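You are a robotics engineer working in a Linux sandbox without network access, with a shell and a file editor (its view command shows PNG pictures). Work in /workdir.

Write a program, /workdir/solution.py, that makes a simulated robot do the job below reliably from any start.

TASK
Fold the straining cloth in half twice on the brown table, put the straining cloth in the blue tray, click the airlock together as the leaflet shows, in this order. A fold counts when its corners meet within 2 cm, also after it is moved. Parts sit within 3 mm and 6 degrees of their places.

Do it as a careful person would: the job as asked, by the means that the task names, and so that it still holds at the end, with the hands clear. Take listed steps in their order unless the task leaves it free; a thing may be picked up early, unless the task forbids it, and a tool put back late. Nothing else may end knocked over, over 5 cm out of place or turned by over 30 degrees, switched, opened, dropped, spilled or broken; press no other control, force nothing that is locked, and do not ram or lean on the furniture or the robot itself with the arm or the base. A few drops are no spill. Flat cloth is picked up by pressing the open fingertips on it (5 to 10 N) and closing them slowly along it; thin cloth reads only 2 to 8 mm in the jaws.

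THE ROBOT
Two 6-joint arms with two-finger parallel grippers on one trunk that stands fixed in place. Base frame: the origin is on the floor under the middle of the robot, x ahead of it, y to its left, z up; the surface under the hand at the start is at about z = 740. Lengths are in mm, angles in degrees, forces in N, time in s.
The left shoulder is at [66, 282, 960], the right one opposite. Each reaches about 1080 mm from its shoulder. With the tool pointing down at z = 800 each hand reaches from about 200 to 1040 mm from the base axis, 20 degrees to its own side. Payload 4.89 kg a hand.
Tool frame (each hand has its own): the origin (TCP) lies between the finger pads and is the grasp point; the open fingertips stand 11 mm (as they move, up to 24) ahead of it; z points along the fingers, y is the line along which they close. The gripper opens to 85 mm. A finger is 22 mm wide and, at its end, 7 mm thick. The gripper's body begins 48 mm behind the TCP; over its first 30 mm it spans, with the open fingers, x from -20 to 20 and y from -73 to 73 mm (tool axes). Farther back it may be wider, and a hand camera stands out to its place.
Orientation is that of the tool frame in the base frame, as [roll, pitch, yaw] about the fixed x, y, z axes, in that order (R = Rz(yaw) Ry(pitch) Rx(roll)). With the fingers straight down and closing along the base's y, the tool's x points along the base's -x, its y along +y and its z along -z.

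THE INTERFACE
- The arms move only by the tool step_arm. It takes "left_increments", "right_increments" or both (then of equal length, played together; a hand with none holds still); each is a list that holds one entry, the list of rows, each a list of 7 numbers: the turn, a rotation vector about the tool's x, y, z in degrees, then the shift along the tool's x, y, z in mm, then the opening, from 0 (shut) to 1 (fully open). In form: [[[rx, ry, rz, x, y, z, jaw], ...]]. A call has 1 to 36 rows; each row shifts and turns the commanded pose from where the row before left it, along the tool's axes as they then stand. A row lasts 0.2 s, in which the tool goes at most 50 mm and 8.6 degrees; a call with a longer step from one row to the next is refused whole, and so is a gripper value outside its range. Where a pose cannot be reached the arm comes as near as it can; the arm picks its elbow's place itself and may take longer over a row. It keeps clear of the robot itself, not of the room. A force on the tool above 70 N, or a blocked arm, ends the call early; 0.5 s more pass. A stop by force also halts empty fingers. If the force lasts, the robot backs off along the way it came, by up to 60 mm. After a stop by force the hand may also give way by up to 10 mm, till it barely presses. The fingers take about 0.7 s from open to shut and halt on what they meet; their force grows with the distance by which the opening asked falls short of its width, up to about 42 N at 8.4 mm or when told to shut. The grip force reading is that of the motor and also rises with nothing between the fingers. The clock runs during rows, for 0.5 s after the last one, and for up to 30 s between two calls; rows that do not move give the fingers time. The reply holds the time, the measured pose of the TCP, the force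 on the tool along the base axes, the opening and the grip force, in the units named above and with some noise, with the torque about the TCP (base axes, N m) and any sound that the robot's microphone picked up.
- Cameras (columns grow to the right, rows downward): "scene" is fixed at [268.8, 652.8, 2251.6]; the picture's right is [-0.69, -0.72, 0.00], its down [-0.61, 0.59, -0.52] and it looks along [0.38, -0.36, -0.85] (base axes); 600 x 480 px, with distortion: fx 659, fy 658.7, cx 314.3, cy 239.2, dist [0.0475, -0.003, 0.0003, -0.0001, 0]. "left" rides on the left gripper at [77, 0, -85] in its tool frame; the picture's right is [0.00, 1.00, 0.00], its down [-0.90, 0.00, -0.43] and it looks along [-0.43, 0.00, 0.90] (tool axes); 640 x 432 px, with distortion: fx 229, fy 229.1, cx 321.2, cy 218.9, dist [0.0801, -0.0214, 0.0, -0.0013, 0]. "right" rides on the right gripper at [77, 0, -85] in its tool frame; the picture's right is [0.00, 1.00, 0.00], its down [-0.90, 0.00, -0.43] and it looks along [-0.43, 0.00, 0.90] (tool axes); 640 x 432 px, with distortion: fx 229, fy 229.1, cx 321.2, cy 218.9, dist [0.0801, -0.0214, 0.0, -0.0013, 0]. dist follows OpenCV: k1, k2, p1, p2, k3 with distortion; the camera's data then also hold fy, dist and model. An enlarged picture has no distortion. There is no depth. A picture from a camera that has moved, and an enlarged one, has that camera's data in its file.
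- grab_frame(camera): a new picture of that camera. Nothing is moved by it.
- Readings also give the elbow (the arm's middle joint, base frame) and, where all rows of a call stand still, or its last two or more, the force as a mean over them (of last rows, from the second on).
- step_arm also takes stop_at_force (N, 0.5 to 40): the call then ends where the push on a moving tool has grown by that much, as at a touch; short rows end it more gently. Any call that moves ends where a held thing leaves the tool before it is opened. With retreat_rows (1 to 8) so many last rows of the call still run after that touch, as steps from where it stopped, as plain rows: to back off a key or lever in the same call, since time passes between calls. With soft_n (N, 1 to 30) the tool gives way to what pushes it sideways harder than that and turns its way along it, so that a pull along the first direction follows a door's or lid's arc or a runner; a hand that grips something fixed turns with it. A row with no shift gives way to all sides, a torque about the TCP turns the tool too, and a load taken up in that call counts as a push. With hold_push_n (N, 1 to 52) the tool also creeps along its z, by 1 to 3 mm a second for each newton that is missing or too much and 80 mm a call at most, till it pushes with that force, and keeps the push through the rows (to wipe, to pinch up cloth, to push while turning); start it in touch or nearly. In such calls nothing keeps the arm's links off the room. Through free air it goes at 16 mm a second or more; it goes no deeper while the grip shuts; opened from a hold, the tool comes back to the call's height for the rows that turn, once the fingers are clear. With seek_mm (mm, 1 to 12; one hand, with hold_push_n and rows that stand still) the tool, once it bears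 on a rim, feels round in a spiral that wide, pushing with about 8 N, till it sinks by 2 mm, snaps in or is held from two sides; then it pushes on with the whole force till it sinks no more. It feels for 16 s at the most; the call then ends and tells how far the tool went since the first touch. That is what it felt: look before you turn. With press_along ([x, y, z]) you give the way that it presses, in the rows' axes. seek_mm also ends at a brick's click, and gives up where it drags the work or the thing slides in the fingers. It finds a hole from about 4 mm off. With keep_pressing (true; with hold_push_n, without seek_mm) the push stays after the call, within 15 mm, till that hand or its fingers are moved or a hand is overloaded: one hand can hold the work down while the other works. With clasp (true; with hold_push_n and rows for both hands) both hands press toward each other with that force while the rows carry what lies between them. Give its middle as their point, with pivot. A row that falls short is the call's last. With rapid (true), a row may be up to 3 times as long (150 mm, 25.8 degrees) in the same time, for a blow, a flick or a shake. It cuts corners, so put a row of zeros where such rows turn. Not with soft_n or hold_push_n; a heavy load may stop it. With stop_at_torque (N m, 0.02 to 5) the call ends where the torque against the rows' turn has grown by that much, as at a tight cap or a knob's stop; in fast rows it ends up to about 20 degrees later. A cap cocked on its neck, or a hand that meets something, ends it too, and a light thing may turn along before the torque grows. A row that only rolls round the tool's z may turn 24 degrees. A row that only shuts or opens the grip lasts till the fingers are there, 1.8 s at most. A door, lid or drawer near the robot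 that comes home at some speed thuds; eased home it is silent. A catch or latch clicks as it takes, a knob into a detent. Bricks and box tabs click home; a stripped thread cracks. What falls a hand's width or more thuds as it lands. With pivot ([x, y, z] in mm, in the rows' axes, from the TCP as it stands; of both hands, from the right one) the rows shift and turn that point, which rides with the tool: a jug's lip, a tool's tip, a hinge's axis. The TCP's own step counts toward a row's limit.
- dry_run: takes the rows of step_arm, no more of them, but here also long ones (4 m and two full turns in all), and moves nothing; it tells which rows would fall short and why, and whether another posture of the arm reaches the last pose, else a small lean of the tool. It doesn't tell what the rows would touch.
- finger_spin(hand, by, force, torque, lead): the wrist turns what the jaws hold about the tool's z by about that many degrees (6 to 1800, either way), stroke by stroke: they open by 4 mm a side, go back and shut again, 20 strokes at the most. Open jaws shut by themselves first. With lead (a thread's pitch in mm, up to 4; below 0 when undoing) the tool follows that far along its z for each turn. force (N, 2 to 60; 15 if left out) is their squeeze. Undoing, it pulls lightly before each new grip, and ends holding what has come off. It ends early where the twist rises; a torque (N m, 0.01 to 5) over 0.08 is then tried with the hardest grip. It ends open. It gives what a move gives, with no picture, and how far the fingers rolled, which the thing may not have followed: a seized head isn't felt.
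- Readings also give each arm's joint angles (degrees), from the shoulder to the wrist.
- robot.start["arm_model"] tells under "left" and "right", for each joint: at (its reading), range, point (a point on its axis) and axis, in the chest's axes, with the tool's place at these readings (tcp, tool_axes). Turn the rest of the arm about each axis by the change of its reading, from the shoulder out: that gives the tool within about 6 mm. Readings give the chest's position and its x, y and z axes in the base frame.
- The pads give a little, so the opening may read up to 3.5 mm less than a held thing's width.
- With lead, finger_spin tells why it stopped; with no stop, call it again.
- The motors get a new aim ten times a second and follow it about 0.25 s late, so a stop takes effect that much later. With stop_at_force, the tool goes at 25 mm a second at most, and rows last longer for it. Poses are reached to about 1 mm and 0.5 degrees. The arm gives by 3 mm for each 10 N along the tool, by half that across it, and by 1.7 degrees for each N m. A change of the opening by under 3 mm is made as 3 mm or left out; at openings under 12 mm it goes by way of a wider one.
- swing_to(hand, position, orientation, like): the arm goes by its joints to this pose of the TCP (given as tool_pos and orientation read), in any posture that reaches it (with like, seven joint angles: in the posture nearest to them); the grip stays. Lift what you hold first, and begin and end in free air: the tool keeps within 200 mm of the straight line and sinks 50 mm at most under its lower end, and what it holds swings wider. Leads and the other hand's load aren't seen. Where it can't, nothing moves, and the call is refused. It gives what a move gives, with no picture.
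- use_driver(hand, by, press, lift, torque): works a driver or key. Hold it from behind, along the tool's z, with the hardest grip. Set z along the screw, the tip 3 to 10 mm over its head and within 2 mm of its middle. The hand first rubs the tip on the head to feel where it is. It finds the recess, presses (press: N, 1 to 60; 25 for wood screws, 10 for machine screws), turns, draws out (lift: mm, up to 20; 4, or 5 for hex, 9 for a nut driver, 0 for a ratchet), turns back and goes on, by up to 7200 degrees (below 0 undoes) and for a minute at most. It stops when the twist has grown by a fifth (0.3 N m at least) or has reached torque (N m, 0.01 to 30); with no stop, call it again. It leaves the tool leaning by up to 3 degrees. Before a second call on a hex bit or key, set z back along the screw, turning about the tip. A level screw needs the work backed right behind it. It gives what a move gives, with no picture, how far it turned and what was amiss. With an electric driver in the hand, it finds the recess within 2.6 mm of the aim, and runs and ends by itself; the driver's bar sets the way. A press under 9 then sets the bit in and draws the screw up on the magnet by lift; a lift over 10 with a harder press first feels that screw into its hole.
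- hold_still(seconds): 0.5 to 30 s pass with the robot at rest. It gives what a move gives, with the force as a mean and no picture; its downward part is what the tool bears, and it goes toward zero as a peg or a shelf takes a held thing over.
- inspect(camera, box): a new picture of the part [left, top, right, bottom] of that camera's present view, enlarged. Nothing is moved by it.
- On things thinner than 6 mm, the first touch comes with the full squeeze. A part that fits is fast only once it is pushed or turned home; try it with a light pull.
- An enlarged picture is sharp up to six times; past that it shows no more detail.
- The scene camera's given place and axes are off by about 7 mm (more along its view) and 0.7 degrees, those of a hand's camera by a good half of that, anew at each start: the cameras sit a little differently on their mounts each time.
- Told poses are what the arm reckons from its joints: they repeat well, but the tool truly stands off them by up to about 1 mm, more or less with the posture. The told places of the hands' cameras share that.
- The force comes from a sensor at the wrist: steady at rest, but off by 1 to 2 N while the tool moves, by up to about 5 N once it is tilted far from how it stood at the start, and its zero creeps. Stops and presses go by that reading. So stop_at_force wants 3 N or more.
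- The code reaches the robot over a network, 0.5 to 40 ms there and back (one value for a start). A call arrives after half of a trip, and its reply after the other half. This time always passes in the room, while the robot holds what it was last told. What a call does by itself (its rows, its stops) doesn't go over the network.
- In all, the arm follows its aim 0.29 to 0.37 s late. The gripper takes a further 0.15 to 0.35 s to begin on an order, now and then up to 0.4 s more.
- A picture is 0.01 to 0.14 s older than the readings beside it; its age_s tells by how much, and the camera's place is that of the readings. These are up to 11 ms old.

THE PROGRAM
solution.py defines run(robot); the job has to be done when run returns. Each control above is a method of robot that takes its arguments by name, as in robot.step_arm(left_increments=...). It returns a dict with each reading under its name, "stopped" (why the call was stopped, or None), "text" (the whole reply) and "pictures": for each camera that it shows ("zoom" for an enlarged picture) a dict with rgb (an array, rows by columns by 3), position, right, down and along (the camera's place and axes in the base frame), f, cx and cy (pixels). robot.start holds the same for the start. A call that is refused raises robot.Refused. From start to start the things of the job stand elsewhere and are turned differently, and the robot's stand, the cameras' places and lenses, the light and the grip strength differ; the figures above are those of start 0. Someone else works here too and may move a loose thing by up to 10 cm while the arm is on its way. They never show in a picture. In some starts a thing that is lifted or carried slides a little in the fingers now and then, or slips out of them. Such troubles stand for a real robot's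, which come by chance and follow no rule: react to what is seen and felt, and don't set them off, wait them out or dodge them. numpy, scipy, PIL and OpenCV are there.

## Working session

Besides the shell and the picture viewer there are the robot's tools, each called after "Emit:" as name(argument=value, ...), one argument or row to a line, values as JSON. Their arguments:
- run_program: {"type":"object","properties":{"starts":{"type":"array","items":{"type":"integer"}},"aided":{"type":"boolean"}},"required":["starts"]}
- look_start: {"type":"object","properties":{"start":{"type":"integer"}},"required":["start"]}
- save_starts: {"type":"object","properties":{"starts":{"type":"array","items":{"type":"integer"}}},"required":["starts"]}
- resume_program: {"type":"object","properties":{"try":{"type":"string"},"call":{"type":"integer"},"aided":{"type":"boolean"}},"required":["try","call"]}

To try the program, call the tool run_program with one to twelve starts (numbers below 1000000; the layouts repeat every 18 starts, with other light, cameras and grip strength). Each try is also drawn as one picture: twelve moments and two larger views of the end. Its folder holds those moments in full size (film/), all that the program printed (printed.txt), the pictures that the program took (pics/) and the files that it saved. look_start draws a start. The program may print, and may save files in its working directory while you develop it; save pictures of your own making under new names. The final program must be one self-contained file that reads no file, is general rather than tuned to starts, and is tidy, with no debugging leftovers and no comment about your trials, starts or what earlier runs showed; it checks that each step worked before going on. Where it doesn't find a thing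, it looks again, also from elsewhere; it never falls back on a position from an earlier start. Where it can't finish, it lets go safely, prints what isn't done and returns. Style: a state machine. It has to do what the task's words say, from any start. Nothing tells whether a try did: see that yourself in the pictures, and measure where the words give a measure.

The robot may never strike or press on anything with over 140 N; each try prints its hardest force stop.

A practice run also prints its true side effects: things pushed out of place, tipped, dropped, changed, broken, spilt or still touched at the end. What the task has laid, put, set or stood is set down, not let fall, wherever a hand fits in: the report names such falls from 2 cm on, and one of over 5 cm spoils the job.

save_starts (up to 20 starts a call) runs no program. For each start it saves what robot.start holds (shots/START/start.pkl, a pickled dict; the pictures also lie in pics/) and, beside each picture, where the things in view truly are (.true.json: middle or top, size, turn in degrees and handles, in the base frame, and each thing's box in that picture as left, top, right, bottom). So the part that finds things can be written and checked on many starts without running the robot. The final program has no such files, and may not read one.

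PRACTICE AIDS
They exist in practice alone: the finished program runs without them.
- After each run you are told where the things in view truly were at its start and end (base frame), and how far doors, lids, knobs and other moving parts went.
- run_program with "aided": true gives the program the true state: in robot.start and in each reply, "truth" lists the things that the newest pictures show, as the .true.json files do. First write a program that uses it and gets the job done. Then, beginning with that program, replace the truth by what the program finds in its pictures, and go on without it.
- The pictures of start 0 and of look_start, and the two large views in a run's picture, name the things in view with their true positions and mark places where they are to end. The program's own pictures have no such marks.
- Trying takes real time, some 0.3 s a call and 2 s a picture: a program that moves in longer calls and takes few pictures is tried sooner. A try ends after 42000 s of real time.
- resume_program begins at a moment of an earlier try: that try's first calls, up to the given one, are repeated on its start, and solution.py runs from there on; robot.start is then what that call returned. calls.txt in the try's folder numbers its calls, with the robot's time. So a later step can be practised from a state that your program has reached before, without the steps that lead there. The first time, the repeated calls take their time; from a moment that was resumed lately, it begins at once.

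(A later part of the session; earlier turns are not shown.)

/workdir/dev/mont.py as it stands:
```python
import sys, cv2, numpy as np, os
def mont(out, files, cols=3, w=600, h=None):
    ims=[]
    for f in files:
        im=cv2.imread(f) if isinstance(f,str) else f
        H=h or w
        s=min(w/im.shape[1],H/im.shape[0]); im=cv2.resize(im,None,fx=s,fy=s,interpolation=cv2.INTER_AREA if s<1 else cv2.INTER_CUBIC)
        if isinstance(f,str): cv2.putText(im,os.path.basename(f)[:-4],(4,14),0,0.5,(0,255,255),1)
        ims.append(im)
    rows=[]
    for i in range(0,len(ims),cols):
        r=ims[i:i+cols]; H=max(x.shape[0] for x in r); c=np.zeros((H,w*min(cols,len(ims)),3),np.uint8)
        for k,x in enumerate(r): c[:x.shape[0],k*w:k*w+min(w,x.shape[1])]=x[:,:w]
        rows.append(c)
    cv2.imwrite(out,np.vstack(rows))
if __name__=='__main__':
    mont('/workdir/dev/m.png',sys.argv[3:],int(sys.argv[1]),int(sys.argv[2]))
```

```bash
cd /workdir; cat src/p2_vision.py
```

```text
# ---------------------------------------------------------------- finding things

CLOTH = 334.0                      # side of the cloth
TRAY, TRAY_RIM = 230.0, TABLE + 22
JAR_RADIUS, LID_RADIUS, GROMMET_RADIUS, LID_TOP = 52.0, 46.0, 11.0, TABLE + 127
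BLOCK_RADIUS, BLOCK_TOP = 43.0, TABLE + 24
CHAMBER_RADIUS, CHAMBER_TOP = 17.0, TABLE + 76
BELL_RADIUS, BELL_HEIGHT = 10.0, 32.0
CAP_RADIUS, CAP_HEIGHT = 19.5, 16.0


def disc(radius):
    reach = np.arange(-int(radius), int(radius) + 1)
    return (np.hypot(*np.meshgrid(reach, reach)) <= radius).astype(np.uint8)


def cylinder(centre, radius, top):
    return np.array([vec(centre + radius * toward(a), z) for a in range(0, 360, 15) for z in (TABLE, top)])


class Plan:
    """A view redrawn as from straight above for things at height z; columns run along x, rows along y."""

    def __init__(self, view, low, high, z, step=1.0):
        self.view, self.low, self.z, self.step = view, vec(*low), z, step
        self.x, self.y = np.meshgrid(np.arange(low[0], high[0], step), np.arange(low[1], high[1], step))
        pixels = view.pixels(np.dstack([self.x, self.y, np.full_like(self.x, z)])).astype(np.float32)
        self.seen = ((pixels > 1) & (pixels < vec(*view.rgb.shape[1::-1]) - 2)).all(2)
        rgb = cv2.GaussianBlur(view.rgb.astype(np.float32), (0, 0), 1)
        rgb = cv2.remap(rgb, pixels[..., 0], pixels[..., 1], cv2.INTER_LINEAR, borderMode=cv2.BORDER_REPLICATE)
        self.red, self.green, self.blue = np.log(rgb + 4).transpose(2, 0, 1)
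        # Warmth hardly changes between sun and shade. It is 0 for the wood, about -0.2 for white and beige things.
        self.warmth = self.red - 1.5 * self.green + 0.5 * self.blue
        if self.seen.any():
            self.warmth -= np.percentile(self.warmth[self.seen], 75)
        self.warmth[(rgb[..., 0] > 248) & (rgb[..., 1] < 224) & (rgb[..., 1] > 140)] = 0   # wood, its red overexposed
        self.bluish = self.seen & (self.blue - self.red > 0.35)
        self.pale = self.seen & (self.warmth < -0.12) & ~self.bluish

    @classmethod
    def around(cls, view, place, radius, step=0.5):
        return cls(view, place[:2] - radius, place[:2] + radius, place[2], step)

    def place(self, cells):
        return self.low + self.step * np.asarray(cells, float)

    def peak(self, image):
        return self.place(np.unravel_index(image.argmax(), image.shape)[::-1])

    def sample(self, image, places):
        cells = ((places - self.low) / self.step).astype(np.float32)
        return cv2.remap(image.astype(np.float32), cells[..., 0], cells[..., 1], cv2.INTER_LINEAR,
                         borderMode=cv2.BORDER_REPLICATE)

    def mean_within(self, image, radius, hole=0):
        kernel = disc(radius / self.step).astype(np.float32)
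        if hole:
            inner = disc(hole / self.step)
            kernel -= np.pad(inner, (len(kernel) - len(inner)) // 2)
        return cv2.filter2D(image.astype(np.float32), -1, kernel / kernel.sum())

    def hidden_by(self, solids):
        mask = np.zeros(self.x.shape, np.uint8)
        for points in solids:
            cells = np.clip((self.view.shadow(points, self.z) - self.low) / self.step, -1e4, 1e4)
            cv2.fillConvexPoly(mask, cv2.convexHull(cells.astype(np.int32)), 1)
        return mask > 0

    def outlines(self, mask, grain=2):
        """Outlines of the patches in a mask, largest first; gaps and specks finer than grain are dropped."""
        kernel = disc(grain / self.step)
        mask = cv2.morphologyEx(cv2.morphologyEx(mask.astype(np.uint8), cv2.MORPH_CLOSE, kernel), cv2.MORPH_OPEN, kernel)
        found = cv2.findContours(mask, cv2.RETR_EXTERNAL, cv2.CHAIN_APPROX_NONE)[0]
        return sorted((self.place(c[:, 0]).astype(np.float32) for c in found if len(c) > 12), key=area, reverse=True)

    def circle(self, image, centre, radius, slack):
        """The middle of a circle of about that radius at which the image falls off outward, or None."""
        rays = np.array([toward(a) for a in range(0, 360, 4)])
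        for slack in (slack, 2.5):
            radii = np.arange(radius - slack, radius + slack, 0.25)
            profiles = self.sample(image, centre + rays[:, None] * radii[:, None])
            rim = centre + rays * radii[gaussian_filter1d(profiles, 3, axis=1, order=1).argmin(1)][:, None]
            fit = least_squares(lambda c: np.linalg.norm(rim - c[:2], axis=1) - c[2], vec(centre, radius),
                                loss='cauchy', f_scale=0.5)
            centre, found = fit.x[:2], fit.x[2]
            radius = float(np.clip(found, 0.85 * radius, 1.15 * radius))
        self.radius = found
        return centre if np.mean(abs(fit.fun) < 0.8) > 0.55 and found == radius else None


def area(outline):
    return cv2.contourArea(np.float32(outline))


def centroid(outline):
    moments = cv2.moments(np.float32(outline))
    return vec(moments['m10'], moments['m01']) / max(moments['m00'], 1e-9)


def bounding_box(outline):
    """Middle, heading of the longer side, length and width."""
    middle, sides, angle = cv2.minAreaRect(np.float32(outline))
    return vec(*middle), wrap(angle if sides[0] > sides[1] else angle + 90, 180), max(sides), min(sides)


def find_table_edge(view, y):
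    """The x of the table's front edge: the strongest change of colour that runs all along y."""
    plan = Plan(view, (540, y - 200), (660, y + 200), TABLE, 0.5)
    hue = plan.red - 2 * plan.green + plan.blue
    change = sum(weight * abs(gaussian_filter1d(gaussian_filter1d(image, 8, axis=0), 2, axis=1, order=1))
                 for weight, image in ((2, hue), (1, plan.green)))
    change = np.minimum(change, 0.12).mean(0) * (plan.seen.mean(0) > 0.9)
    find_table_edge.score = change.max(), np.median(change[-80:])
    return float(plan.x[0, change.argmax()]) if change.max() > 2.5 * np.median(change[-80:]) else None


def find_tray(view, low, high):
    """The tray's middle and its heading (within 45 degrees of x)."""
    plan = Plan(view, low, high, TRAY_RIM)
    for outline in plan.outlines(plan.bluish)[:1]:
        middle, angle, length, width = bounding_box(outline)
        if abs(length - TRAY) < 18 and abs(width - TRAY) < 18:
            return middle, wrap(angle, 90)
    return None


def find_cap(view, low, high, z=TABLE + CAP_HEIGHT / 2):
    """The red patch of the cap's size that has wood all round it."""
    plan = Plan(view, low, high, z, 0.5)
    for outline in plan.outlines(plan.seen & (plan.warmth > 0.4)):
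        middle, _, length, width = bounding_box(outline)
        ring = centroid(outline) + (length / 2 + 6) * np.array([[toward(a) for a in range(0, 360, 10)]])
        if 33 < width < 46 and length < 62 and plan.sample(plan.pale, ring).mean() < 0.6:
            return centroid(outline)
    return None


def find_bell(view, low, high, solids=()):
    """The light patch that best matches the outline of the upright bell."""
    plan = Plan(view, low, high, TABLE + BELL_HEIGHT / 2, 0.5)
    matches = []
    for outline in plan.outlines(plan.pale & ~plan.hidden_by(solids)):
        if not 200 < area(outline) < 1600:
            continue
        middle = centroid(outline)
        model = cv2.convexHull(np.float32(view.shadow(cylinder(middle, BELL_RADIUS, TABLE + BELL_HEIGHT), plan.z)))[:, 0]
        shift = middle - centroid(model)
        shared = cv2.intersectConvexConvex(np.float32(model + shift), cv2.convexHull(outline))[0]
        ring = middle + 1.6 * (outline[None] - middle)
        if plan.sample(plan.blue, middle[None, None])[0, 0] > np.median(plan.sample(plan.blue, ring)) + 0.25:
            matches.append((shared / max(area(model), area(cv2.convexHull(outline))), middle + shift))
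    score, place = max(matches, key=lambda match: match[0], default=(0, None))
    find_bell.score = score
    return place if score > 0.6 else None


def find_jar(view, low, high, bare):
    """The middle of the jar's round pale lid; while that is bare, the middle of its dark grommet."""
    plan = Plan(view, low, high, LID_TOP)
    plain = plan.pale & (abs(plan.blue - cv2.medianBlur(plan.blue, 5)) < 0.1)
    face = plan.mean_within(plain, LID_RADIUS - 4, 26)
    spot = plan.mean_within(plan.red, 18, 12) - plan.mean_within(plan.red, 11)
    rim = np.clip(plan.mean_within(plan.blue, LID_RADIUS - 1, LID_RADIUS - 6)
                  - plan.mean_within(plan.blue, LID_RADIUS + 6, LID_RADIUS + 1), 0, 1)
    score = np.where(face > 0.8, rim + 0.5 * np.clip(spot, 0, 1), 0)
    find_jar.score = score.max()
    if score.max() < 0.3:
        return None
    guess = plan.peak(np.where(score > score.max() - 0.3, spot, 0) if bare else score)
    close = Plan.around(view, vec(guess, LID_TOP), LID_RADIUS + 12)
    found = close.circle(-close.red, guess, GROMMET_RADIUS, 4) if bare else close.circle(close.blue, guess, LID_RADIUS, 5)
    find_jar.radius = close.radius
    return found


def find_block(view, low, high, solids):
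    """The middle of the block in which the chamber stands."""
    plan = Plan(view, low, high, BLOCK_TOP)
    yellow = plan.green - plan.blue
    tan = plan.seen & (plan.warmth < -0.06) & (yellow > np.median(yellow[plan.seen]) + 0.06)
    free = ~plan.hidden_by(solids)
    score = np.where(plan.mean_within((tan | plan.pale) & free, 27) > 0.8,
                     plan.mean_within(tan & free, 31) - plan.mean_within((tan | plan.pale) & free, 62, 46), 0)
    find_block.score = score.max()
    if score.max() < 0.15:
        return None
    return plan.place(np.argwhere(score > score.max() - 0.05).mean(0)[::-1])


def find_chamber(view, place):
    """The middle of the chamber's rim, seen from straight above it against the yellowish block."""
    plan = Plan.around(view, vec(place, CHAMBER_TOP), 50)
    clear = plan.blue - plan.green
    score = plan.mean_within(clear, CHAMBER_RADIUS, 9) - plan.mean_within(clear, CHAMBER_RADIUS + 5, CHAMBER_RADIUS + 1)
    score[np.hypot(plan.x - place[0], plan.y - place[1]) > 25] = 0
    find_chamber.score = score.max()
    if score.max() < 0.08:
        return None
    found = plan.circle(clear, plan.peak(score), CHAMBER_RADIUS, 3)
    find_chamber.radius = plan.radius
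    return found


def mount_error(sightings, z):
    """How a camera sits off its told mount, from where one thing at height z appeared in several views.
    Gives the error and the largest disagreement that is left."""
    def misses(unknown):
        views = [View(view.picture, view.tool_axes, unknown[:6]) for view, _ in sightings]
        rays = [view.axes.T @ (vec(place, z) - view.position) for view, place in sightings]
        return np.ravel([new.shadow(new.position + new.axes @ ray, z) - unknown[6:] for new, ray in zip(views, rays)])

    spread = vec(3, 3, 3, 0.3, 0.3, 0.3)
    fit = least_squares(lambda unknown: vec(misses(unknown) / 0.3, unknown[:6] / spread),
                        vec(np.zeros(6), sightings[-1][1]))
    return fit.x[:6], abs(misses(fit.x)).max()


# ---------------------------------------------------------------- the cloth's outline

class Edge:
    """A stretch of the outline between two of its corners, named as seen from outside the cloth."""

    def __init__(self, outline, i, j):
        self.left, self.right = outline.corner(i), outline.corner(j)
        self.middle, self.length = (self.left + self.right) / 2, norm(self.right - self.left)
        self.inward = left_of(unit(self.right - self.left))
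        offsets = (outline.stretch(i, j) - self.left) @ self.inward
        self.clean = abs(offsets).max() < 16 and all(abs(outline.turn[k] - 88) < 26 for k in (i, j))
        squareness = sum(0.5 * min(outline.sharp[k], 75) - 0.6 * abs(outline.turn[k] - 90) for k in (i, j))
        # How much it looks like one of the cloth's own edges; those facing the robot were drawn out last.
        self.merit = min(self.length, 315) - 1.5 * max(0, -offsets.min() - 8) + squareness + 45 * self.inward[0]


class Outline:
    """The cloth's outline, counterclockwise, a point for each mm."""

    def __init__(self, points):
        points = points if cv2.contourArea(points, True) > 0 else points[::-1]
        points = gaussian_filter1d(points.astype(float), 1.5, axis=0, mode='wrap')
        run = np.r_[0, np.cumsum(np.linalg.norm(np.diff(points, axis=0), axis=1))]
        self.points = np.stack([np.interp(np.arange(run[-1]), run, points[:, k]) for k in (0, 1)], -1)
        self.cover = area(self.points) / CLOTH ** 2
        self.turn, self.sharp = self.bend(28), self.bend(9)
        pointed = self.turn + 0.5 * self.sharp
        self.corners = [i for i in np.flatnonzero(self.turn > 38)
                        if pointed[i] >= pointed.take(range(i - 22, i + 23), mode='wrap').max()]

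    def bend(self, span):
        before, after = (sign * (np.roll(self.points, -sign * span, 0) - self.points) @ [1, 1j] for sign in (-1, 1))
        return np.angle(after * before.conj(), deg=True)

    def stretch(self, i, j):
        return self.points.take(range(i, i + (j - i) % len(self.points) + 1), axis=0, mode='wrap')

    def corner(self, i):
        """Where the two sides at a corner meet."""
        sides = [self.stretch(i - 32, i - 6), self.stretch(i + 6, i + 32)]
        normals = np.array([np.linalg.svd(side - side.mean(0))[2][1] for side in sides])
        meet = np.linalg.lstsq(normals, [n @ side.mean(0) for n, side in zip(normals, sides)], rcond=None)[0]
        return meet if norm(meet - self.points[i]) < 7 else self.points[i]

    def outermost(self, way):
        """The corner that lies farthest along a direction."""
        return self.corner(int(np.argmax(self.points @ way)))

    def edges(self, shortest=140):
        pairs = [(i, j) for i in self.corners for j in self.corners
                 if shortest < norm(self.points[i] - self.points[j]) < CLOTH + 22
                 and (j - i) % len(self.points) < 0.55 * len(self.points)]
        return sorted((Edge(self, i, j) for i, j in pairs), key=lambda edge: -edge.merit)

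    def depth(self, place):
        return cv2.pointPolygonTest(np.float32(self.points), (float(place[0]), float(place[1])), True)

    def pinch_spot(self, corner, across, opening):
        """The place nearest to a corner at which both open fingertips stand on the cloth."""
        feet = [a * (opening / 2 + 4) * across + b * left_of(across) for a in (-1, 1) for b in (-7, 7)]
        steps = sorted((vec(a, b) for a in range(-90, 91, 3) for b in range(-90, 91, 3)), key=norm)
        for spot in corner + np.array(steps):
            if self.depth(spot) > 8 and all(self.depth(spot + foot) >= 5 for foot in feet):
                return spot
        return centroid(self.points)


def find_cloth(view, low, high, solids=(), least=6000, z=TABLE + 2):
    """The outline of the largest beige patch."""
    plan = Plan(view, low, high, z)
    beige = plan.pale & (plan.warmth > -0.42) & ~plan.hidden_by(solids)
    return next((Outline(outline) for outline in plan.outlines(beige)[:1] if area(outline) > least), None)
```

```bash
cd /workdir; cat dev/e7.py
```

```text
def lower(g, held): k = K(g); return k[[i for i in range(4) if i not in held]][:, :2]
def drape(g, Y, d, held, tag, splay=0):
    Lb = SZ - d; R = SZ / 2 - d
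    carry(g, Y, [(598, 30, 58), (585, 120, 40), (560, 260, 15), (545, Lb + 40, 0)], splay); show(g, tag + ' hangs'); side(g, tag + 'hang', (560, g.yc, 900))
    end = 632 + Lb - 38; c = 632 + SZ / 2
    carry(g, Y, [(545, 80, 0), (590, 32, 0), (760, 35, 0), (end, 85, 0)], splay, step=35)
    carry(g, Y, [(c + R * np.cos(np.radians(a)), .85 * R * np.sin(np.radians(a)), l) for a, l in ((65, 0), (90, 5), (115, 15), (135, 25))], splay, step=25)
    for h in Y: shot(g, h, f'{tag}b{h[0]}', (0, 0, 640, 300))
    low = lower(g, held); r = (Y['left'] - Y['right']) / 2
    if r > 100: low = low[np.argsort(-low[:, 1])]; e = unit(low[0] - low[1]); mid = low.mean(0)
    else: e = u(90); mid = low.mean(0) - g.double * (r + g.inset) * e
    n = -perp(e); P = {h: mid + (d - 2) * n + SIDE[h] * r * e for h in Y}
    way = lambda pts, **kw: tips(g, **{h: [([*(P[h] + a * n), 740 + z], pitched(g, h, l, splay), None) for a, z, l in pts] for h in Y}, **kw)
    way([(18, 50, 42), (3, 24, 50), (0, 14 + (r < 100) * 3, 50)], step=15)
    for h in Y: shot(g, h, f'{tag}p{h[0]}')
    g.take(g.r.step_arm(**{h + '_increments': [[[0, 0, 0, 0, 0, 0, 15 / 85]]] for h in Y})); g.jaw = {h: 15 / 85 for h in HANDS}
    way([(-42, 18, 50)], step=8); show(g, tag + ' released'); way([(-60, 70, 40), (-60, 170, 0)])
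def flip(g, Y, d, held, tag, splay):
    R = SZ / 2 - d
    carry(g, Y, [(596, 14, 62), (555, 50, 58), (525, 85, 50)], splay, step=25); c = 625
    carry(g, Y, [(c + R * np.cos(np.radians(a)), .9 * R * np.sin(np.radians(a)), l) for a, l in ((120, 40), (90, 15), (65, 0))], splay, step=25)
    for h in Y: shot(g, h, f'{tag}b{h[0]}', (0, 0, 640, 300))
    low = lower(g, held); r = (Y['left'] - Y['right']) / 2; mid = low.mean(0) - g.double * (r + g.inset) * u(90)
    P = {h: mid - [d - 2, 0] + SIDE[h] * r * u(90) for h in Y}
    lean = min(np.degrees(np.arcsin(-leaned(h, [*P[h], 750], g.yaw[h], 25, 180)[0, 2])) for h in Y); log('lean back', lean)
    way = lambda pts, **kw: tips(g, **{h: [([P[h][0] + a, P[h][1], 740 + z], pitched(g, h, -l * lean), None) for a, z, l in pts] for h in Y}, **kw)
    way([(-22, 62, .5), (-4, 26, .9), (0, 13, 1)], step=15)
    for h in Y: shot(g, h, f'{tag}p{h[0]}')
    g.take(g.r.step_arm(**{h + '_increments': [[[0, 0, 0, 0, 0, 0, 22 / 85]]] for h in Y})); g.jaw = {h: 22 / 85 for h in HANDS}
    way([(14, 17, 1), (24, 40, .6)], step=8); show(g, tag + ' released'); way([(0, 160, 0)])
def fold1(g):
    k = K(g)[:, :2]; held = list(np.argsort(k[:, 0])[:2]); a, b = k[held][np.argsort(-k[held][:, 1])]; e = unit(a - b); n = -perp(e); L = np.linalg.norm(a - b)
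    slide(g, {'left': a + 48 * n - 50 * e, 'right': b + 48 * n + 50 * e}, {h: head(n) for h in HANDS}, [(np.array([EDGE - g.O + 48, g.yc]), -head(n))], 'tow1')
    g.yaw = {'left': 90, 'right': 90}; Y = {h: g.yc + SIDE[h] * (L / 2 - 15) for h in HANDS}
    face(g, Y, 'g1'); drape(g, Y, g.O - 3, held, 'f1')
def box(S):
    (cx, cy), (s0, s1), ang = cv2.minAreaRect(S.c.astype(np.float32)); return np.array([cx, cy]), (s0, s1), ang
def turn_strip(g, S):
    c, (s0, s1), ang = box(S); n = u(half(ang if s0 < s1 else ang + 90)); e = perp(n); log('strip', c, s0, s1, head(n)); T = 90 - head(n)
    poses = [(np.array([EDGE - 10 + 167 * np.sin(np.radians(a)) + 84 * np.cos(np.radians(a)), c[1] + (g.y2 - c[1]) * a / 90]), T * a / 90) for a in range(15, 91, 15)]
    poses[-1] = (np.array([EDGE + 8 + 167, g.y2]), T)
    slide(g, {'left': c + 112 * e + 22 * n, 'right': c - 112 * e - 38 * n}, {'left': -20, 'right': -20}, poses, 'turn', layers=2)
def fold2(g, S, how):
    c, (s0, s1), ang = box(S); n = u(half(ang if s0 > s1 else ang + 90)); e = perp(n); k = K(g)[:, :2]; held = list(np.argsort(k[:, 0])[:2])
    near = S.c[(S.c - c) @ n < -100]; t = (near - c) @ e; lo, hi = np.percentile(t, [2, 98]); end = c + ((k[held].mean(0) - c) @ n) * n + (lo + hi) / 2 * e; width = hi - lo
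    g.double = np.sign((k[held].mean(0) - end) @ e); log('end', end, width, g.double)
    slide(g, {'right': end + 48 * n}, {'right': head(n)}, [(np.array([EDGE - g.O + 48, g.y2]), -head(n))], 'tow2', w=85, layers=2)
    tips(g, right=[([620, g.y2 - 150, 920], tool(45), None)])
    g.yaw = {'left': -90, 'right': 90}; g.inset = 18; Y = {h: g.y2 + SIDE[h] * (width / 2 - g.inset) for h in HANDS}
    for splay in (0, 8, 16, 24):
        text = g.r.dry_run(**{h + '_increments': long_rows(g, h, [(tcp(p, pitched(g, h, l, splay)), pitched(g, h, l, splay)) for p, l in (([570, Y[h] + SIDE[h] * 25, 890], 0), ([535, Y[h], 830], 35), ([545, Y[h], 741], 58), ([600, Y[h], 741], 62), ([525, Y[h], 825], 50))]) for h in HANDS})['text']; log('dry', splay, text[:200])
        if 'every row' in text: break
    face(g, Y, 'g2', splay); how(g, Y, g.O - 3 - 11 * np.sin(np.radians(splay)), held, 'f2', splay)
def transfer(g, S):
    c, _, ang = box(S); n = u((ang + 45) % 90 - 45); end = c + np.percentile((S.c - c) @ n, 3) * n
    slide(g, {'right': end + 60 * n}, {'right': head(n)}, [(np.array([EDGE - g.O - 4 + 60, g.y2]), -head(n))], 'tow3', w=85, layers=5)
    g.yaw = {'right': 90}; Y = {'right': g.y2}; face(g, Y, 'g3', z=743)
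    carry(g, Y, [(598, 30, 58), (600, 100, 35), (620, 190, 0)], step=30); side(g, 'thang', (620, g.y2, 850), 150)
    T = g.things.get('blue tray') or g.things['tray']; tc = np.array(T.get('centre', T.get('top'))[:2]); ta = (T['yaw'] + 45) % 90 - 45; n = u(ta)
    way = lambda pts, **kw: tips(g, right=[([*(tc + a * n), 740 + z], rz(ta) @ tool(90, -l, 0), None) for a, z, l in pts], **kw)
    way([(-160, 190, 0), (-150, 90, 0), (-100, 50, 0), (10, 40, 0), (60, 24, 8), (60, 18, 8)], step=28); shot(g, 'right', 'tp')
    g.still('right', 1, 30 / 85); way([(68, 22, 8), (72, 60, 0)], step=10)
    g.go('right', [tc[0] + 20, tc[1], 1000], tool(0)); view(g, 'right', [[tc[0] + a, tc[1] + b, 740] for a in (-150, 150) for b in (-150, 150)], 'ttop'); gaps(g, 'tray'); log(K(g).tolist())
@guarded
def run(robot):
    g = begin(robot); g.yc = 15; g.y2 = 0; g.O = 26
    fold1(g); S = top(g, 'f1top')
    if gaps(g, 'f1')[1] > 45: return
    turn_strip(g, S); S = top(g, 'rotop')
    if gaps(g, 'rot')[1] > 45: return
    fold2(g, S, flip if robot.start["time_s"] > 85 else drape); S = top(g, 'f2top')
    if gaps(g, 'f2')[-1] > 60: return
    transfer(g, S)
```

```bash
cd /workdir; cat dev/tour.py; cat dev/mock.py; cat dev/a1.py; cat dev/vu.py
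```

```text
import json, os, traceback
def save(name, view, arms):
    p = view.picture; cv2.imwrite(name + '.png', view.rgb[..., ::-1])
    json.dump({**{k: np.asarray(v).tolist() for k, v in p.items() if k != 'rgb'}, 'tool_axes': view.tool_axes.tolist(), 'truth': arms.reading.get('truth', [])}, open(name + '.json', 'w'))
def run(robot):
    try:
        A = Arms(robot); cam = {h: Camera(A, h) for h in HANDS}; T = {}
        def shot(name, v):
            T.update({t['name']: t for t in A.reading.get('truth', [])}); save(name, v, A)
        P = lambda n, z: vec(T[n]['centre'][:2], z)
        A.move({'left': [Pose((770, 230, 1105), 0, jaw=OPEN)], 'right': [Pose((820, -260, 1105), 0, jaw=OPEN)]}); A.settle()
        shot('R_all', cam['right'].look((560, -620), (1180, 60), TABLE))
        shot('R_tray', cam['right'].look((560, -560), (1000, -60), TABLE))
        shot('R_far', cam['right'].look((820, -420), (1180, 20), TABLE))
        shot('L_all', cam['left'].look((560, -20), (1120, 480), TABLE))
        jar, cap, bell, ch = P('starter jar', 868), P('airlock cap', 756), P('airlock bell', 756), P('airlock chamber', 816)
        for k, (a, hgt) in enumerate(((-90, 190), (0, 190), (90, 190))):
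            A.move({'left': [cam['left'].hover(jar, hgt, bearing('left', jar) + a)], 'right': [cam['right'].hover(cap, 260, bearing('right', cap) - a)]}); A.settle()
            shot(f'jar{k}', cam['left'].look_at(jar, 70)); shot(f'cap{k}', cam['right'].look_at(cap, 50))
        A.move({'left': [cam['left'].hover(ch, 200, -20)], 'right': [cam['right'].hover(bell, 230)]}); A.settle()
        shot('ch', cam['left'].look_at(ch, 60)); shot('bell', cam['right'].look_at(bell, 50)); shot('bellw', cam['right'].look_at(bell, 140))
        A.move({'left': [Pose((640, 330, 990), -20)], 'right': [in_reach('right', Pose((800, -140, 1076), 0))]}); A.settle()
        shot('cloth', cam['right'].look((570, -340), (1010, 160), TABLE))
        print(A.reading['time_s'])
    except Exception:
        print(traceback.format_exc()[-400:])
"""kinematic stand-in for the robot: only to catch coding errors and reach problems"""
import sys; sys.path.insert(0,'/workdir/dev')
import numpy as np, cv2, pickle, json, os
from ik import Arm
from lib0 import rpy, Rot, stretch, project
class Refused(Exception): pass
class Mock:
    Refused = Refused
    def __init__(s, start=2, corners=None):
        s.start = pickle.load(open(f'/workdir/shots/{start}/start.pkl','rb'))
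        s.things = {}
        for c in ('scene','left','right'):
            for t in json.load(open(f'/workdir/shots/{start}/pics/000_{c}.true.json'))['things']: s.things[t['name']] = t
        c = s.things['straining cloth']; c['own_corners'] = corners or [[615,165,741],[935,165,741],[935,-165,741],[615,-165,741]]; c['lies_open'] = 1.0
        s.start['truth'] = list(s.things.values())
        s.p = {h: np.array(s.start[h+'_tool_pos']) for h in ('left','right')}; s.R = {h: rpy(s.start[h+'_orientation']) for h in s.p}; s.w = {h: 85. for h in s.p}; s.t = 0
        s.mount = {}; s.arm = {h: Arm(s.start, h) for h in s.p}
        for h in s.p:
            pic = s.start['pictures'][h]
            s.mount[h] = {k: s.R[h].T @ (pic[k] - (s.p[h] if k == 'position' else 0)) for k in ('position','right','down','along')}
    def reply(s, pics={}, stopped=None):
        d = dict(stopped=stopped, text='', time_s=round(s.t,1), pictures=pics, truth=list(s.things.values()))
        for h in s.p:
            d.update({h+'_tool_pos': np.round(s.p[h],1).tolist(), h+'_orientation': np.round(Rot.from_matrix(s.R[h]).as_euler('xyz',degrees=True),1).tolist(), h+'_contact_force':[0,0,0], h+'_torque':[0,0,0], h+'_width': max(3.0,round(s.w[h],1)), h+'_gripper_force':0, h+'_joint angles': s.start[h+'_joint angles'], h+'_elbow': s.start[h+'_elbow']})
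        return d
    def step_arm(s, left_increments=None, right_increments=None, **kw):
        n = set(); warned = set()
        for h, inc in (('left',left_increments),('right',right_increments)):
            if inc is None: continue
            rows = inc[0]; n.add(len(rows)); assert 1 <= len(rows) <= 36, len(rows)
            json.dumps(rows)
            for k, r in enumerate(rows):
                if kw.get('stop_at_force') and k >= 4 and len(rows) > 5: break
                assert np.linalg.norm(r[:3]) <= 8.6 or (abs(r[0])+abs(r[1]) < 1e-6 and abs(r[2]) <= 24), r
                assert np.linalg.norm(r[3:6]) <= 50 and 0 <= r[6] <= 1, r
                s.p[h] = s.p[h] + s.R[h] @ r[3:6]; s.R[h] = s.R[h] @ Rot.from_rotvec(r[:3],degrees=True).as_matrix(); s.w[h] = r[6]*85
                a = s.arm[h]; e = a.solve(s.p[h], s.R[h])
                if e > 2 and h not in warned: warned.add(h); print('  !! short', h, f't={s.t:.0f}', np.round(s.p[h]), round(e), np.round(a.q))
        assert len(n) == 1
        s.t += 0.2*n.pop()+0.5
        return s.reply()
    def pretend(s, name):
        c = s.things['straining cloth']
        if name.startswith('f1'): c['own_corners'] = [[635,160,741],[635,162,742],[635,-160,742],[635,-162,741]]; s.shape = [[635,160,741],[795,160,741],[795,-160,741],[635,-160,741]]
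        if name.startswith('ro'): c['own_corners'] = [[612,-80,741],[613,-81,742],[945,-80,742],[945,-81,741]]; s.shape = [[612,80,741],[945,80,741],[945,-80,741],[612,-80,741]]
        if name.startswith('f2'): c['own_corners'] = [[635,80,741]]*4; s.shape = [[635,80,741],[795,80,741],[795,-80,741],[635,-80,741]]
    shape = None
    def dry_run(s, **kw): json.dumps(kw); return {'text': 'every row is in reach'}
    def hold_still(s, seconds): s.t += seconds; return s.reply()
    def cam(s, h):
        pic = dict(s.start['pictures'][h])
        if h != 'scene': pic.update({k: s.R[h] @ v + (s.p[h] if k == 'position' else 0) for k, v in s.mount[h].items()})
        return pic
    def draw(s, pic, shape):
        im = np.full((*shape,3), (95,69,48), np.uint8)
        cv2.fillPoly(im, [np.clip(project({**pic,'dist':None}, s.shape or s.things['straining cloth']['own_corners']),-5000,5000).astype(np.int32)], (200,189,166))
        pic['rgb'] = im; return pic
    def grab_frame(s, camera): pic = s.cam(camera); return s.reply({camera: s.draw(pic, pic['rgb'].shape[:2])})
    def inspect(s, camera, box):
        pic = s.cam(camera); H, W = pic['rgb'].shape[:2]
        assert 0 <= box[0] < box[2] <= W and 0 <= box[1] < box[3] <= H, box
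        k = min(640/(box[2]-box[0]), 640/(box[3]-box[1]))
        pic = {**{a: pic[a] for a in ('position','right','down','along')}, 'f': pic['f']*k, 'cx': (pic['cx']-box[0])*k, 'cy': (pic['cy']-box[1])*k}
        return s.reply({'zoom': s.draw(pic, (int((box[3]-box[1])*k), int((box[2]-box[0])*k)))})
if __name__ == '__main__':
    for st in map(int, sys.argv[1:]):
        d = f'/tmp/mock/x_start{st}'; os.makedirs(d, exist_ok=True); os.chdir(d)
        ns = {'__name__':'solution'}; exec(compile(open('/workdir/solution.py').read(),'solution.py','exec'), ns); ns['run'](Mock(st % 18))
def long_rows(g, h, ways):
    p, R = g.pos(h), g.rot(h); out = []
    for p1, R1 in ways:
        out.append([float(v) for v in (*np.degrees(Rot.from_matrix(R.T @ R1).as_rotvec()), *(R.T @ (np.asarray(p1) - p)), 0.5)]); p, R = np.asarray(p1, float), R1
    return [out]
def survey(g):
    def test(tag, L, Rr, midL, midR):
        rep = g.r.dry_run(left_increments=long_rows(g, 'left', [(np.array([600, 250, 980.]), tool(midL)), (tcp(L[0], L[1]) + [0, 120, 60], L[1]), (tcp(L[0], L[1]), L[1])]),
                          right_increments=long_rows(g, 'right', [(np.array([600, -280, 980.]), tool(midR)), (tcp(Rr[0], Rr[1]) + [0, -120, 60], Rr[1]), (tcp(Rr[0], Rr[1]), Rr[1])]))
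        log(tag, '|', rep['text'].replace('\n', ' ')[:230])
    for x in (545, 790):
        for l in (0, 5, 10, 15):
            test(f'side by side x={x} lean {l}', ([x, 60, 760], tool(-90, l, -90)), ([x, -60, 760], tool(90, l, 90)), -45, 45)
    for ye in (-130, -60):
        for lf in (0, 10):
            for l in (10, 20, 30, 40):
                test(f'right end y={ye} far(right) lean {lf} near(left) lean {l}', ([645, ye, 745], tool(0, l, 0)), ([765, ye, 745], tool(180, lf, 180)), 0, -90)
    for l in (0, 10, 20, 30):
        test(f'right end, left far; near(right) lean {l}', ([765, -130, 745], tool(-180, 0)), ([645, -130, 745], tool(0, l, 0)), 90, 0)
    for a in (30, 45, 60):
        for l in (0, 10, 20):
            e = u(-90 + a); c = np.array([705, -90.])
            test(f'diagonal {a} near(left) lean {l}', ([*(c - 60 * e), 745], tool(head(e), l)), ([*(c + 60 * e), 745], tool(head(-e), l / 2)), head(e) / 2, head(-e) / 2)
def T(g, n):
    t = g.things.get(n); return None if t is None else np.array(t['centre'], float)
def look(g, h, P, yaw, name, dist=70, r=45):
    P = np.array(P, float); R = posed(h, P + [0, 0, dist], yaw)
    p = P + [0, 0, dist] + [*(45 * u(yaw)), 0]; R = posed(h, p, yaw)
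    if R[2, 2] > -0.97: p = P + [0, 0, dist] - [*(20 * u(yaw)), 0]; R = posed(h, p, yaw)
    tips(g, **{h: [(np.array([*tip(g, h)[:2], max(tip(g, h)[2], p[2])]), g.rot(h), None), (p, R, 85)]})
    view(g, h, [P + r * np.array([a, b, c]) for a in (-1, 1) for b in (-1, 1) for c in (-.6, .6)], name)
def state(g, tag, rep=None):
    log(tag, *(f"{n.split()[-1]}={t.get('centre')} z={t.get('foot_top_z')} tilt={t.get('tilt')};" for n, t in g.things.items() if 'airlock' in n and 'leaf' not in n or 'jar' in n or 'block' in n))
    show(g, '    ')
    if rep: log('    TEXT', [l for l in rep['text'].split('\n') if not l.startswith(('left_', 'right_', 'time_s', 'chest'))])
def snap(g, name, P, r=70):
    view(g, 'scene', [np.array(P) + r * np.array([a, b, c]) for a in (-1, 1) for b in (-1, 1) for c in (-1, 1)], name)
def at(g, h, p, R, w=None, **kw): return g.go(h, p, R, None if w is None else w / 85, **kw)
def run(robot):
    g = Rig(robot); g.t0 = time.time(); g.things = {t['name']: t for t in robot.start['truth']}
    st = int(os.getcwd().split('start')[-1].split('_')[0])
    if st == 2 and type(robot).__name__ != 'Mock': survey(g)
    L, Rr = 'left', 'right'
    g.path(left=[([700, 200, 1050], tool(0), 1)], right=[([800, -230, 1050], tool(0), 1)])
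    for h in HANDS:
        rep = g.r.grab_frame(camera=h); g.save('over' + h, rep['pictures'][h], rep); g.things.update({t['name']: t for t in rep['truth']})
    jar, ch = T(g, 'starter jar'), T(g, 'airlock chamber'); state(g, 'start')
    for yaw in (0, -90): look(g, L, [*jar[:2], 868], yaw, f'jar{yaw}')
    yaw = head(jar - ch); yaw = yaw if abs(yaw) < 100 else half(yaw)
    at(g, L, [*ch[:2], 980], tool(yaw))
    look(g, L, [*ch[:2], 800], yaw, 'chamber', 90)
    R = tool(yaw)
    g.path(left=[([*ch[:2], 880], R, 55 / 85), ([*ch[:2], 806], R, None)], step=30)
    g.still(L, 1, 28 / 85); state(g, 'gripped')
    at(g, L, [*ch[:2], 840], R, step=8); view(g, L, [g.pos(L) + 50 * np.array([a, b, c]) for a in (-1, 1) for b in (-1, 1) for c in (-1.4, .2)], 'ch_held'); state(g, 'lifted')
    off = np.array([[0, 0], [2.5, 0], [0, 3.5], [1, 1]][st % 4])
    R2 = tool(0)
    g.path(left=[([*ch[:2], 965], R, None), ([*(jar[:2] + off), 965], R2, None), ([*(jar[:2] + off), 942], R2, None)], step=30)
    view(g, L, [g.pos(L) + 50 * np.array([a, b, c]) for a in (-1, 1) for b in (-1, 1) for c in (-1.8, .2)], 'ch_over'); state(g, 'over')
    rep = at(g, L, g.pos(L) - [0, 0, 35], R2, step=3, stop_at_force=4); state(g, 'touch', rep)
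    rep = g.still(L, 5, hold_push_n=35, seek_mm=6); snap(g, 'ch_in', [*jar[:2], 900]); state(g, 'seek', rep)
    axis = g.pos(L)[:2].copy()
    g.still(L, 1, 60 / 85); at(g, L, g.pos(L) + [0, 0, 70], R2)
    look(g, L, [*jar[:2], 915], 0, 'ch_done'); state(g, 'chamber done')
    spot = np.array([655., 40])
    for name, z, w in (('airlock bell', 772, 20), ('airlock cap', 756, 39)):
        at(g, L, [620, 330, 1010], tool(0), 60)
        P = T(g, name); n = name.split()[-1]; az = head(P[:2] - BASE[Rr][:2])
        look(g, Rr, [*P[:2], z], az, n, 90)
        grip = np.array([*P[:2], 746 if n == 'cap' else 752]); R = posed(Rr, grip + [0, 0, 30], az); lean = np.degrees(np.arccos(-R[2, 2])); log('lean', lean)
        pad = np.array([*P[:2], 750 if n == 'cap' else 760]); back = 24 - (pad[2] - 743 - 11 * np.sin(np.radians(lean))) / -R[2, 2]
        p = pad - min(back, 19) * R[:, 2]
        g.path(right=[(p - 70 * R[:, 2], R, (w + 26) / 85), (p, R, None)], step=25); g.still(Rr, 1, (w - 4) / 85); state(g, n + ' gripped')
        d = p - [*P[:2], 0]; turn = rz(60 - az); R3 = turn @ R; q = np.array([*spot, 0]) + turn @ d
        g.path(right=[(p + [-5, 0, 30], R, None), (p + [-60, 0, 130], R, None), (q + [0, 0, 130], R3, None), (q + [0, 0, 10], R3, None)], step=40)
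        at(g, Rr, q - [0, 0, 2], R3, step=3, stop_at_force=3); g.still(Rr, 1, (w + 20) / 85)
        g.path(right=[(q - 60 * R3[:, 2], R3, None), ([620, -300, 1000], tool(0), None)])
        look(g, L, [*spot, z], -30, n + '_spot', 90); state(g, n + ' on spot')
        P = T(g, name); R = tool(-30); hold = 9 if n == 'bell' else 11
        p = np.array([*P[:2], z - hold + tipz(w)])
        g.path(left=[(p + [0, 0, 50], R, (w + 24) / 85), (p, R, None)], step=25); g.still(L, 1, (w - 4) / 85)
        C = T(g, 'airlock chamber'); ztop = g.things['airlock chamber']['foot_top_z'][1]; lift = ztop - 740
        g.path(left=[([*p[:2], p[2] + lift + 30], R, None), ([*(C[:2] + off * .6), p[2] + lift + 30], R2, None), ([*(C[:2] + off * .6), p[2] + lift + 8], R2, None)], step=30)
        view(g, L, [g.pos(L) + 45 * np.array([a, b, c]) for a in (-1, 1) for b in (-1, 1) for c in (-1.8, .2)], n + '_over'); state(g, n + ' over')
        rep = at(g, L, g.pos(L) - [0, 0, 45], R2, step=3, stop_at_force=4); snap(g, n + '_touch', [*jar[:2], 900]); state(g, n + ' touch', rep)
        if n == 'cap':
            rep = g.still(L, 5, hold_push_n=35, seek_mm=5); snap(g, n + '_in', [*jar[:2], 900]); state(g, n + ' seek', rep)
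        rep = g.still(L, 3, (w + 16) / 85); state(g, n + ' open', rep); at(g, L, g.pos(L) + [0, 0, 30], R2, step=15)
        view(g, L, [g.pos(L) + 45 * np.array([a, b, c]) for a in (-1, 1) for b in (-1, 1) for c in (-2, .2)], n + '_free'); state(g, n + ' free')
        g.still(L, 1, 0.0); at(g, L, [*C[:2], g.pos(L)[2]], R2)
        rep = at(g, L, g.pos(L) - [0, 0, 60], R2, step=3, stop_at_force=4); state(g, n + ' poke', rep)
        rep = g.still(L, 8, hold_push_n=30); state(g, n + ' pushed', rep)
        at(g, L, g.pos(L) + [0, 0, 50], R2, step=25)
        look(g, L, [*jar[:2], 915], 0, n + '_done'); state(g, n + ' done')
    at(g, L, [620, 330, 1010], tool(0), 60)
import sys, json, glob, os; sys.path.insert(0,'/workdir/dev')
from mont import mont
for part in ('p1_core','p2_vision'):
    f=f'/workdir/src/{part}.py'
    if os.path.exists(f): exec(compile(open(f).read(),f,'exec'))
def loadv(name, error=None):
    name=name[:-4] if name.endswith('.png') else name
    d=json.load(open(name+'.json')); d['rgb']=cv2.imread(name+'.png')[...,::-1].copy()
    v=View(d,np.array(d.get('tool_axes',np.eye(3))),np.array(d.get('error',np.zeros(6))) if error is None else error); v.T={t['name']:t for t in d.get('truth',[])}; return v
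def truth(run):
    T={}
    for f in sorted(glob.glob(run+'/*.json')):
        T.update({t['name']:t for t in json.load(open(f)).get('truth',[])})
    return T
def heat(a,lo,hi): return cv2.applyColorMap(np.uint8(np.clip((a-lo)/(hi-lo),0,1)*255),cv2.COLORMAP_TURBO)
def up(im): return np.ascontiguousarray(np.swapaxes(im,0,1)[::-1,::-1])
```

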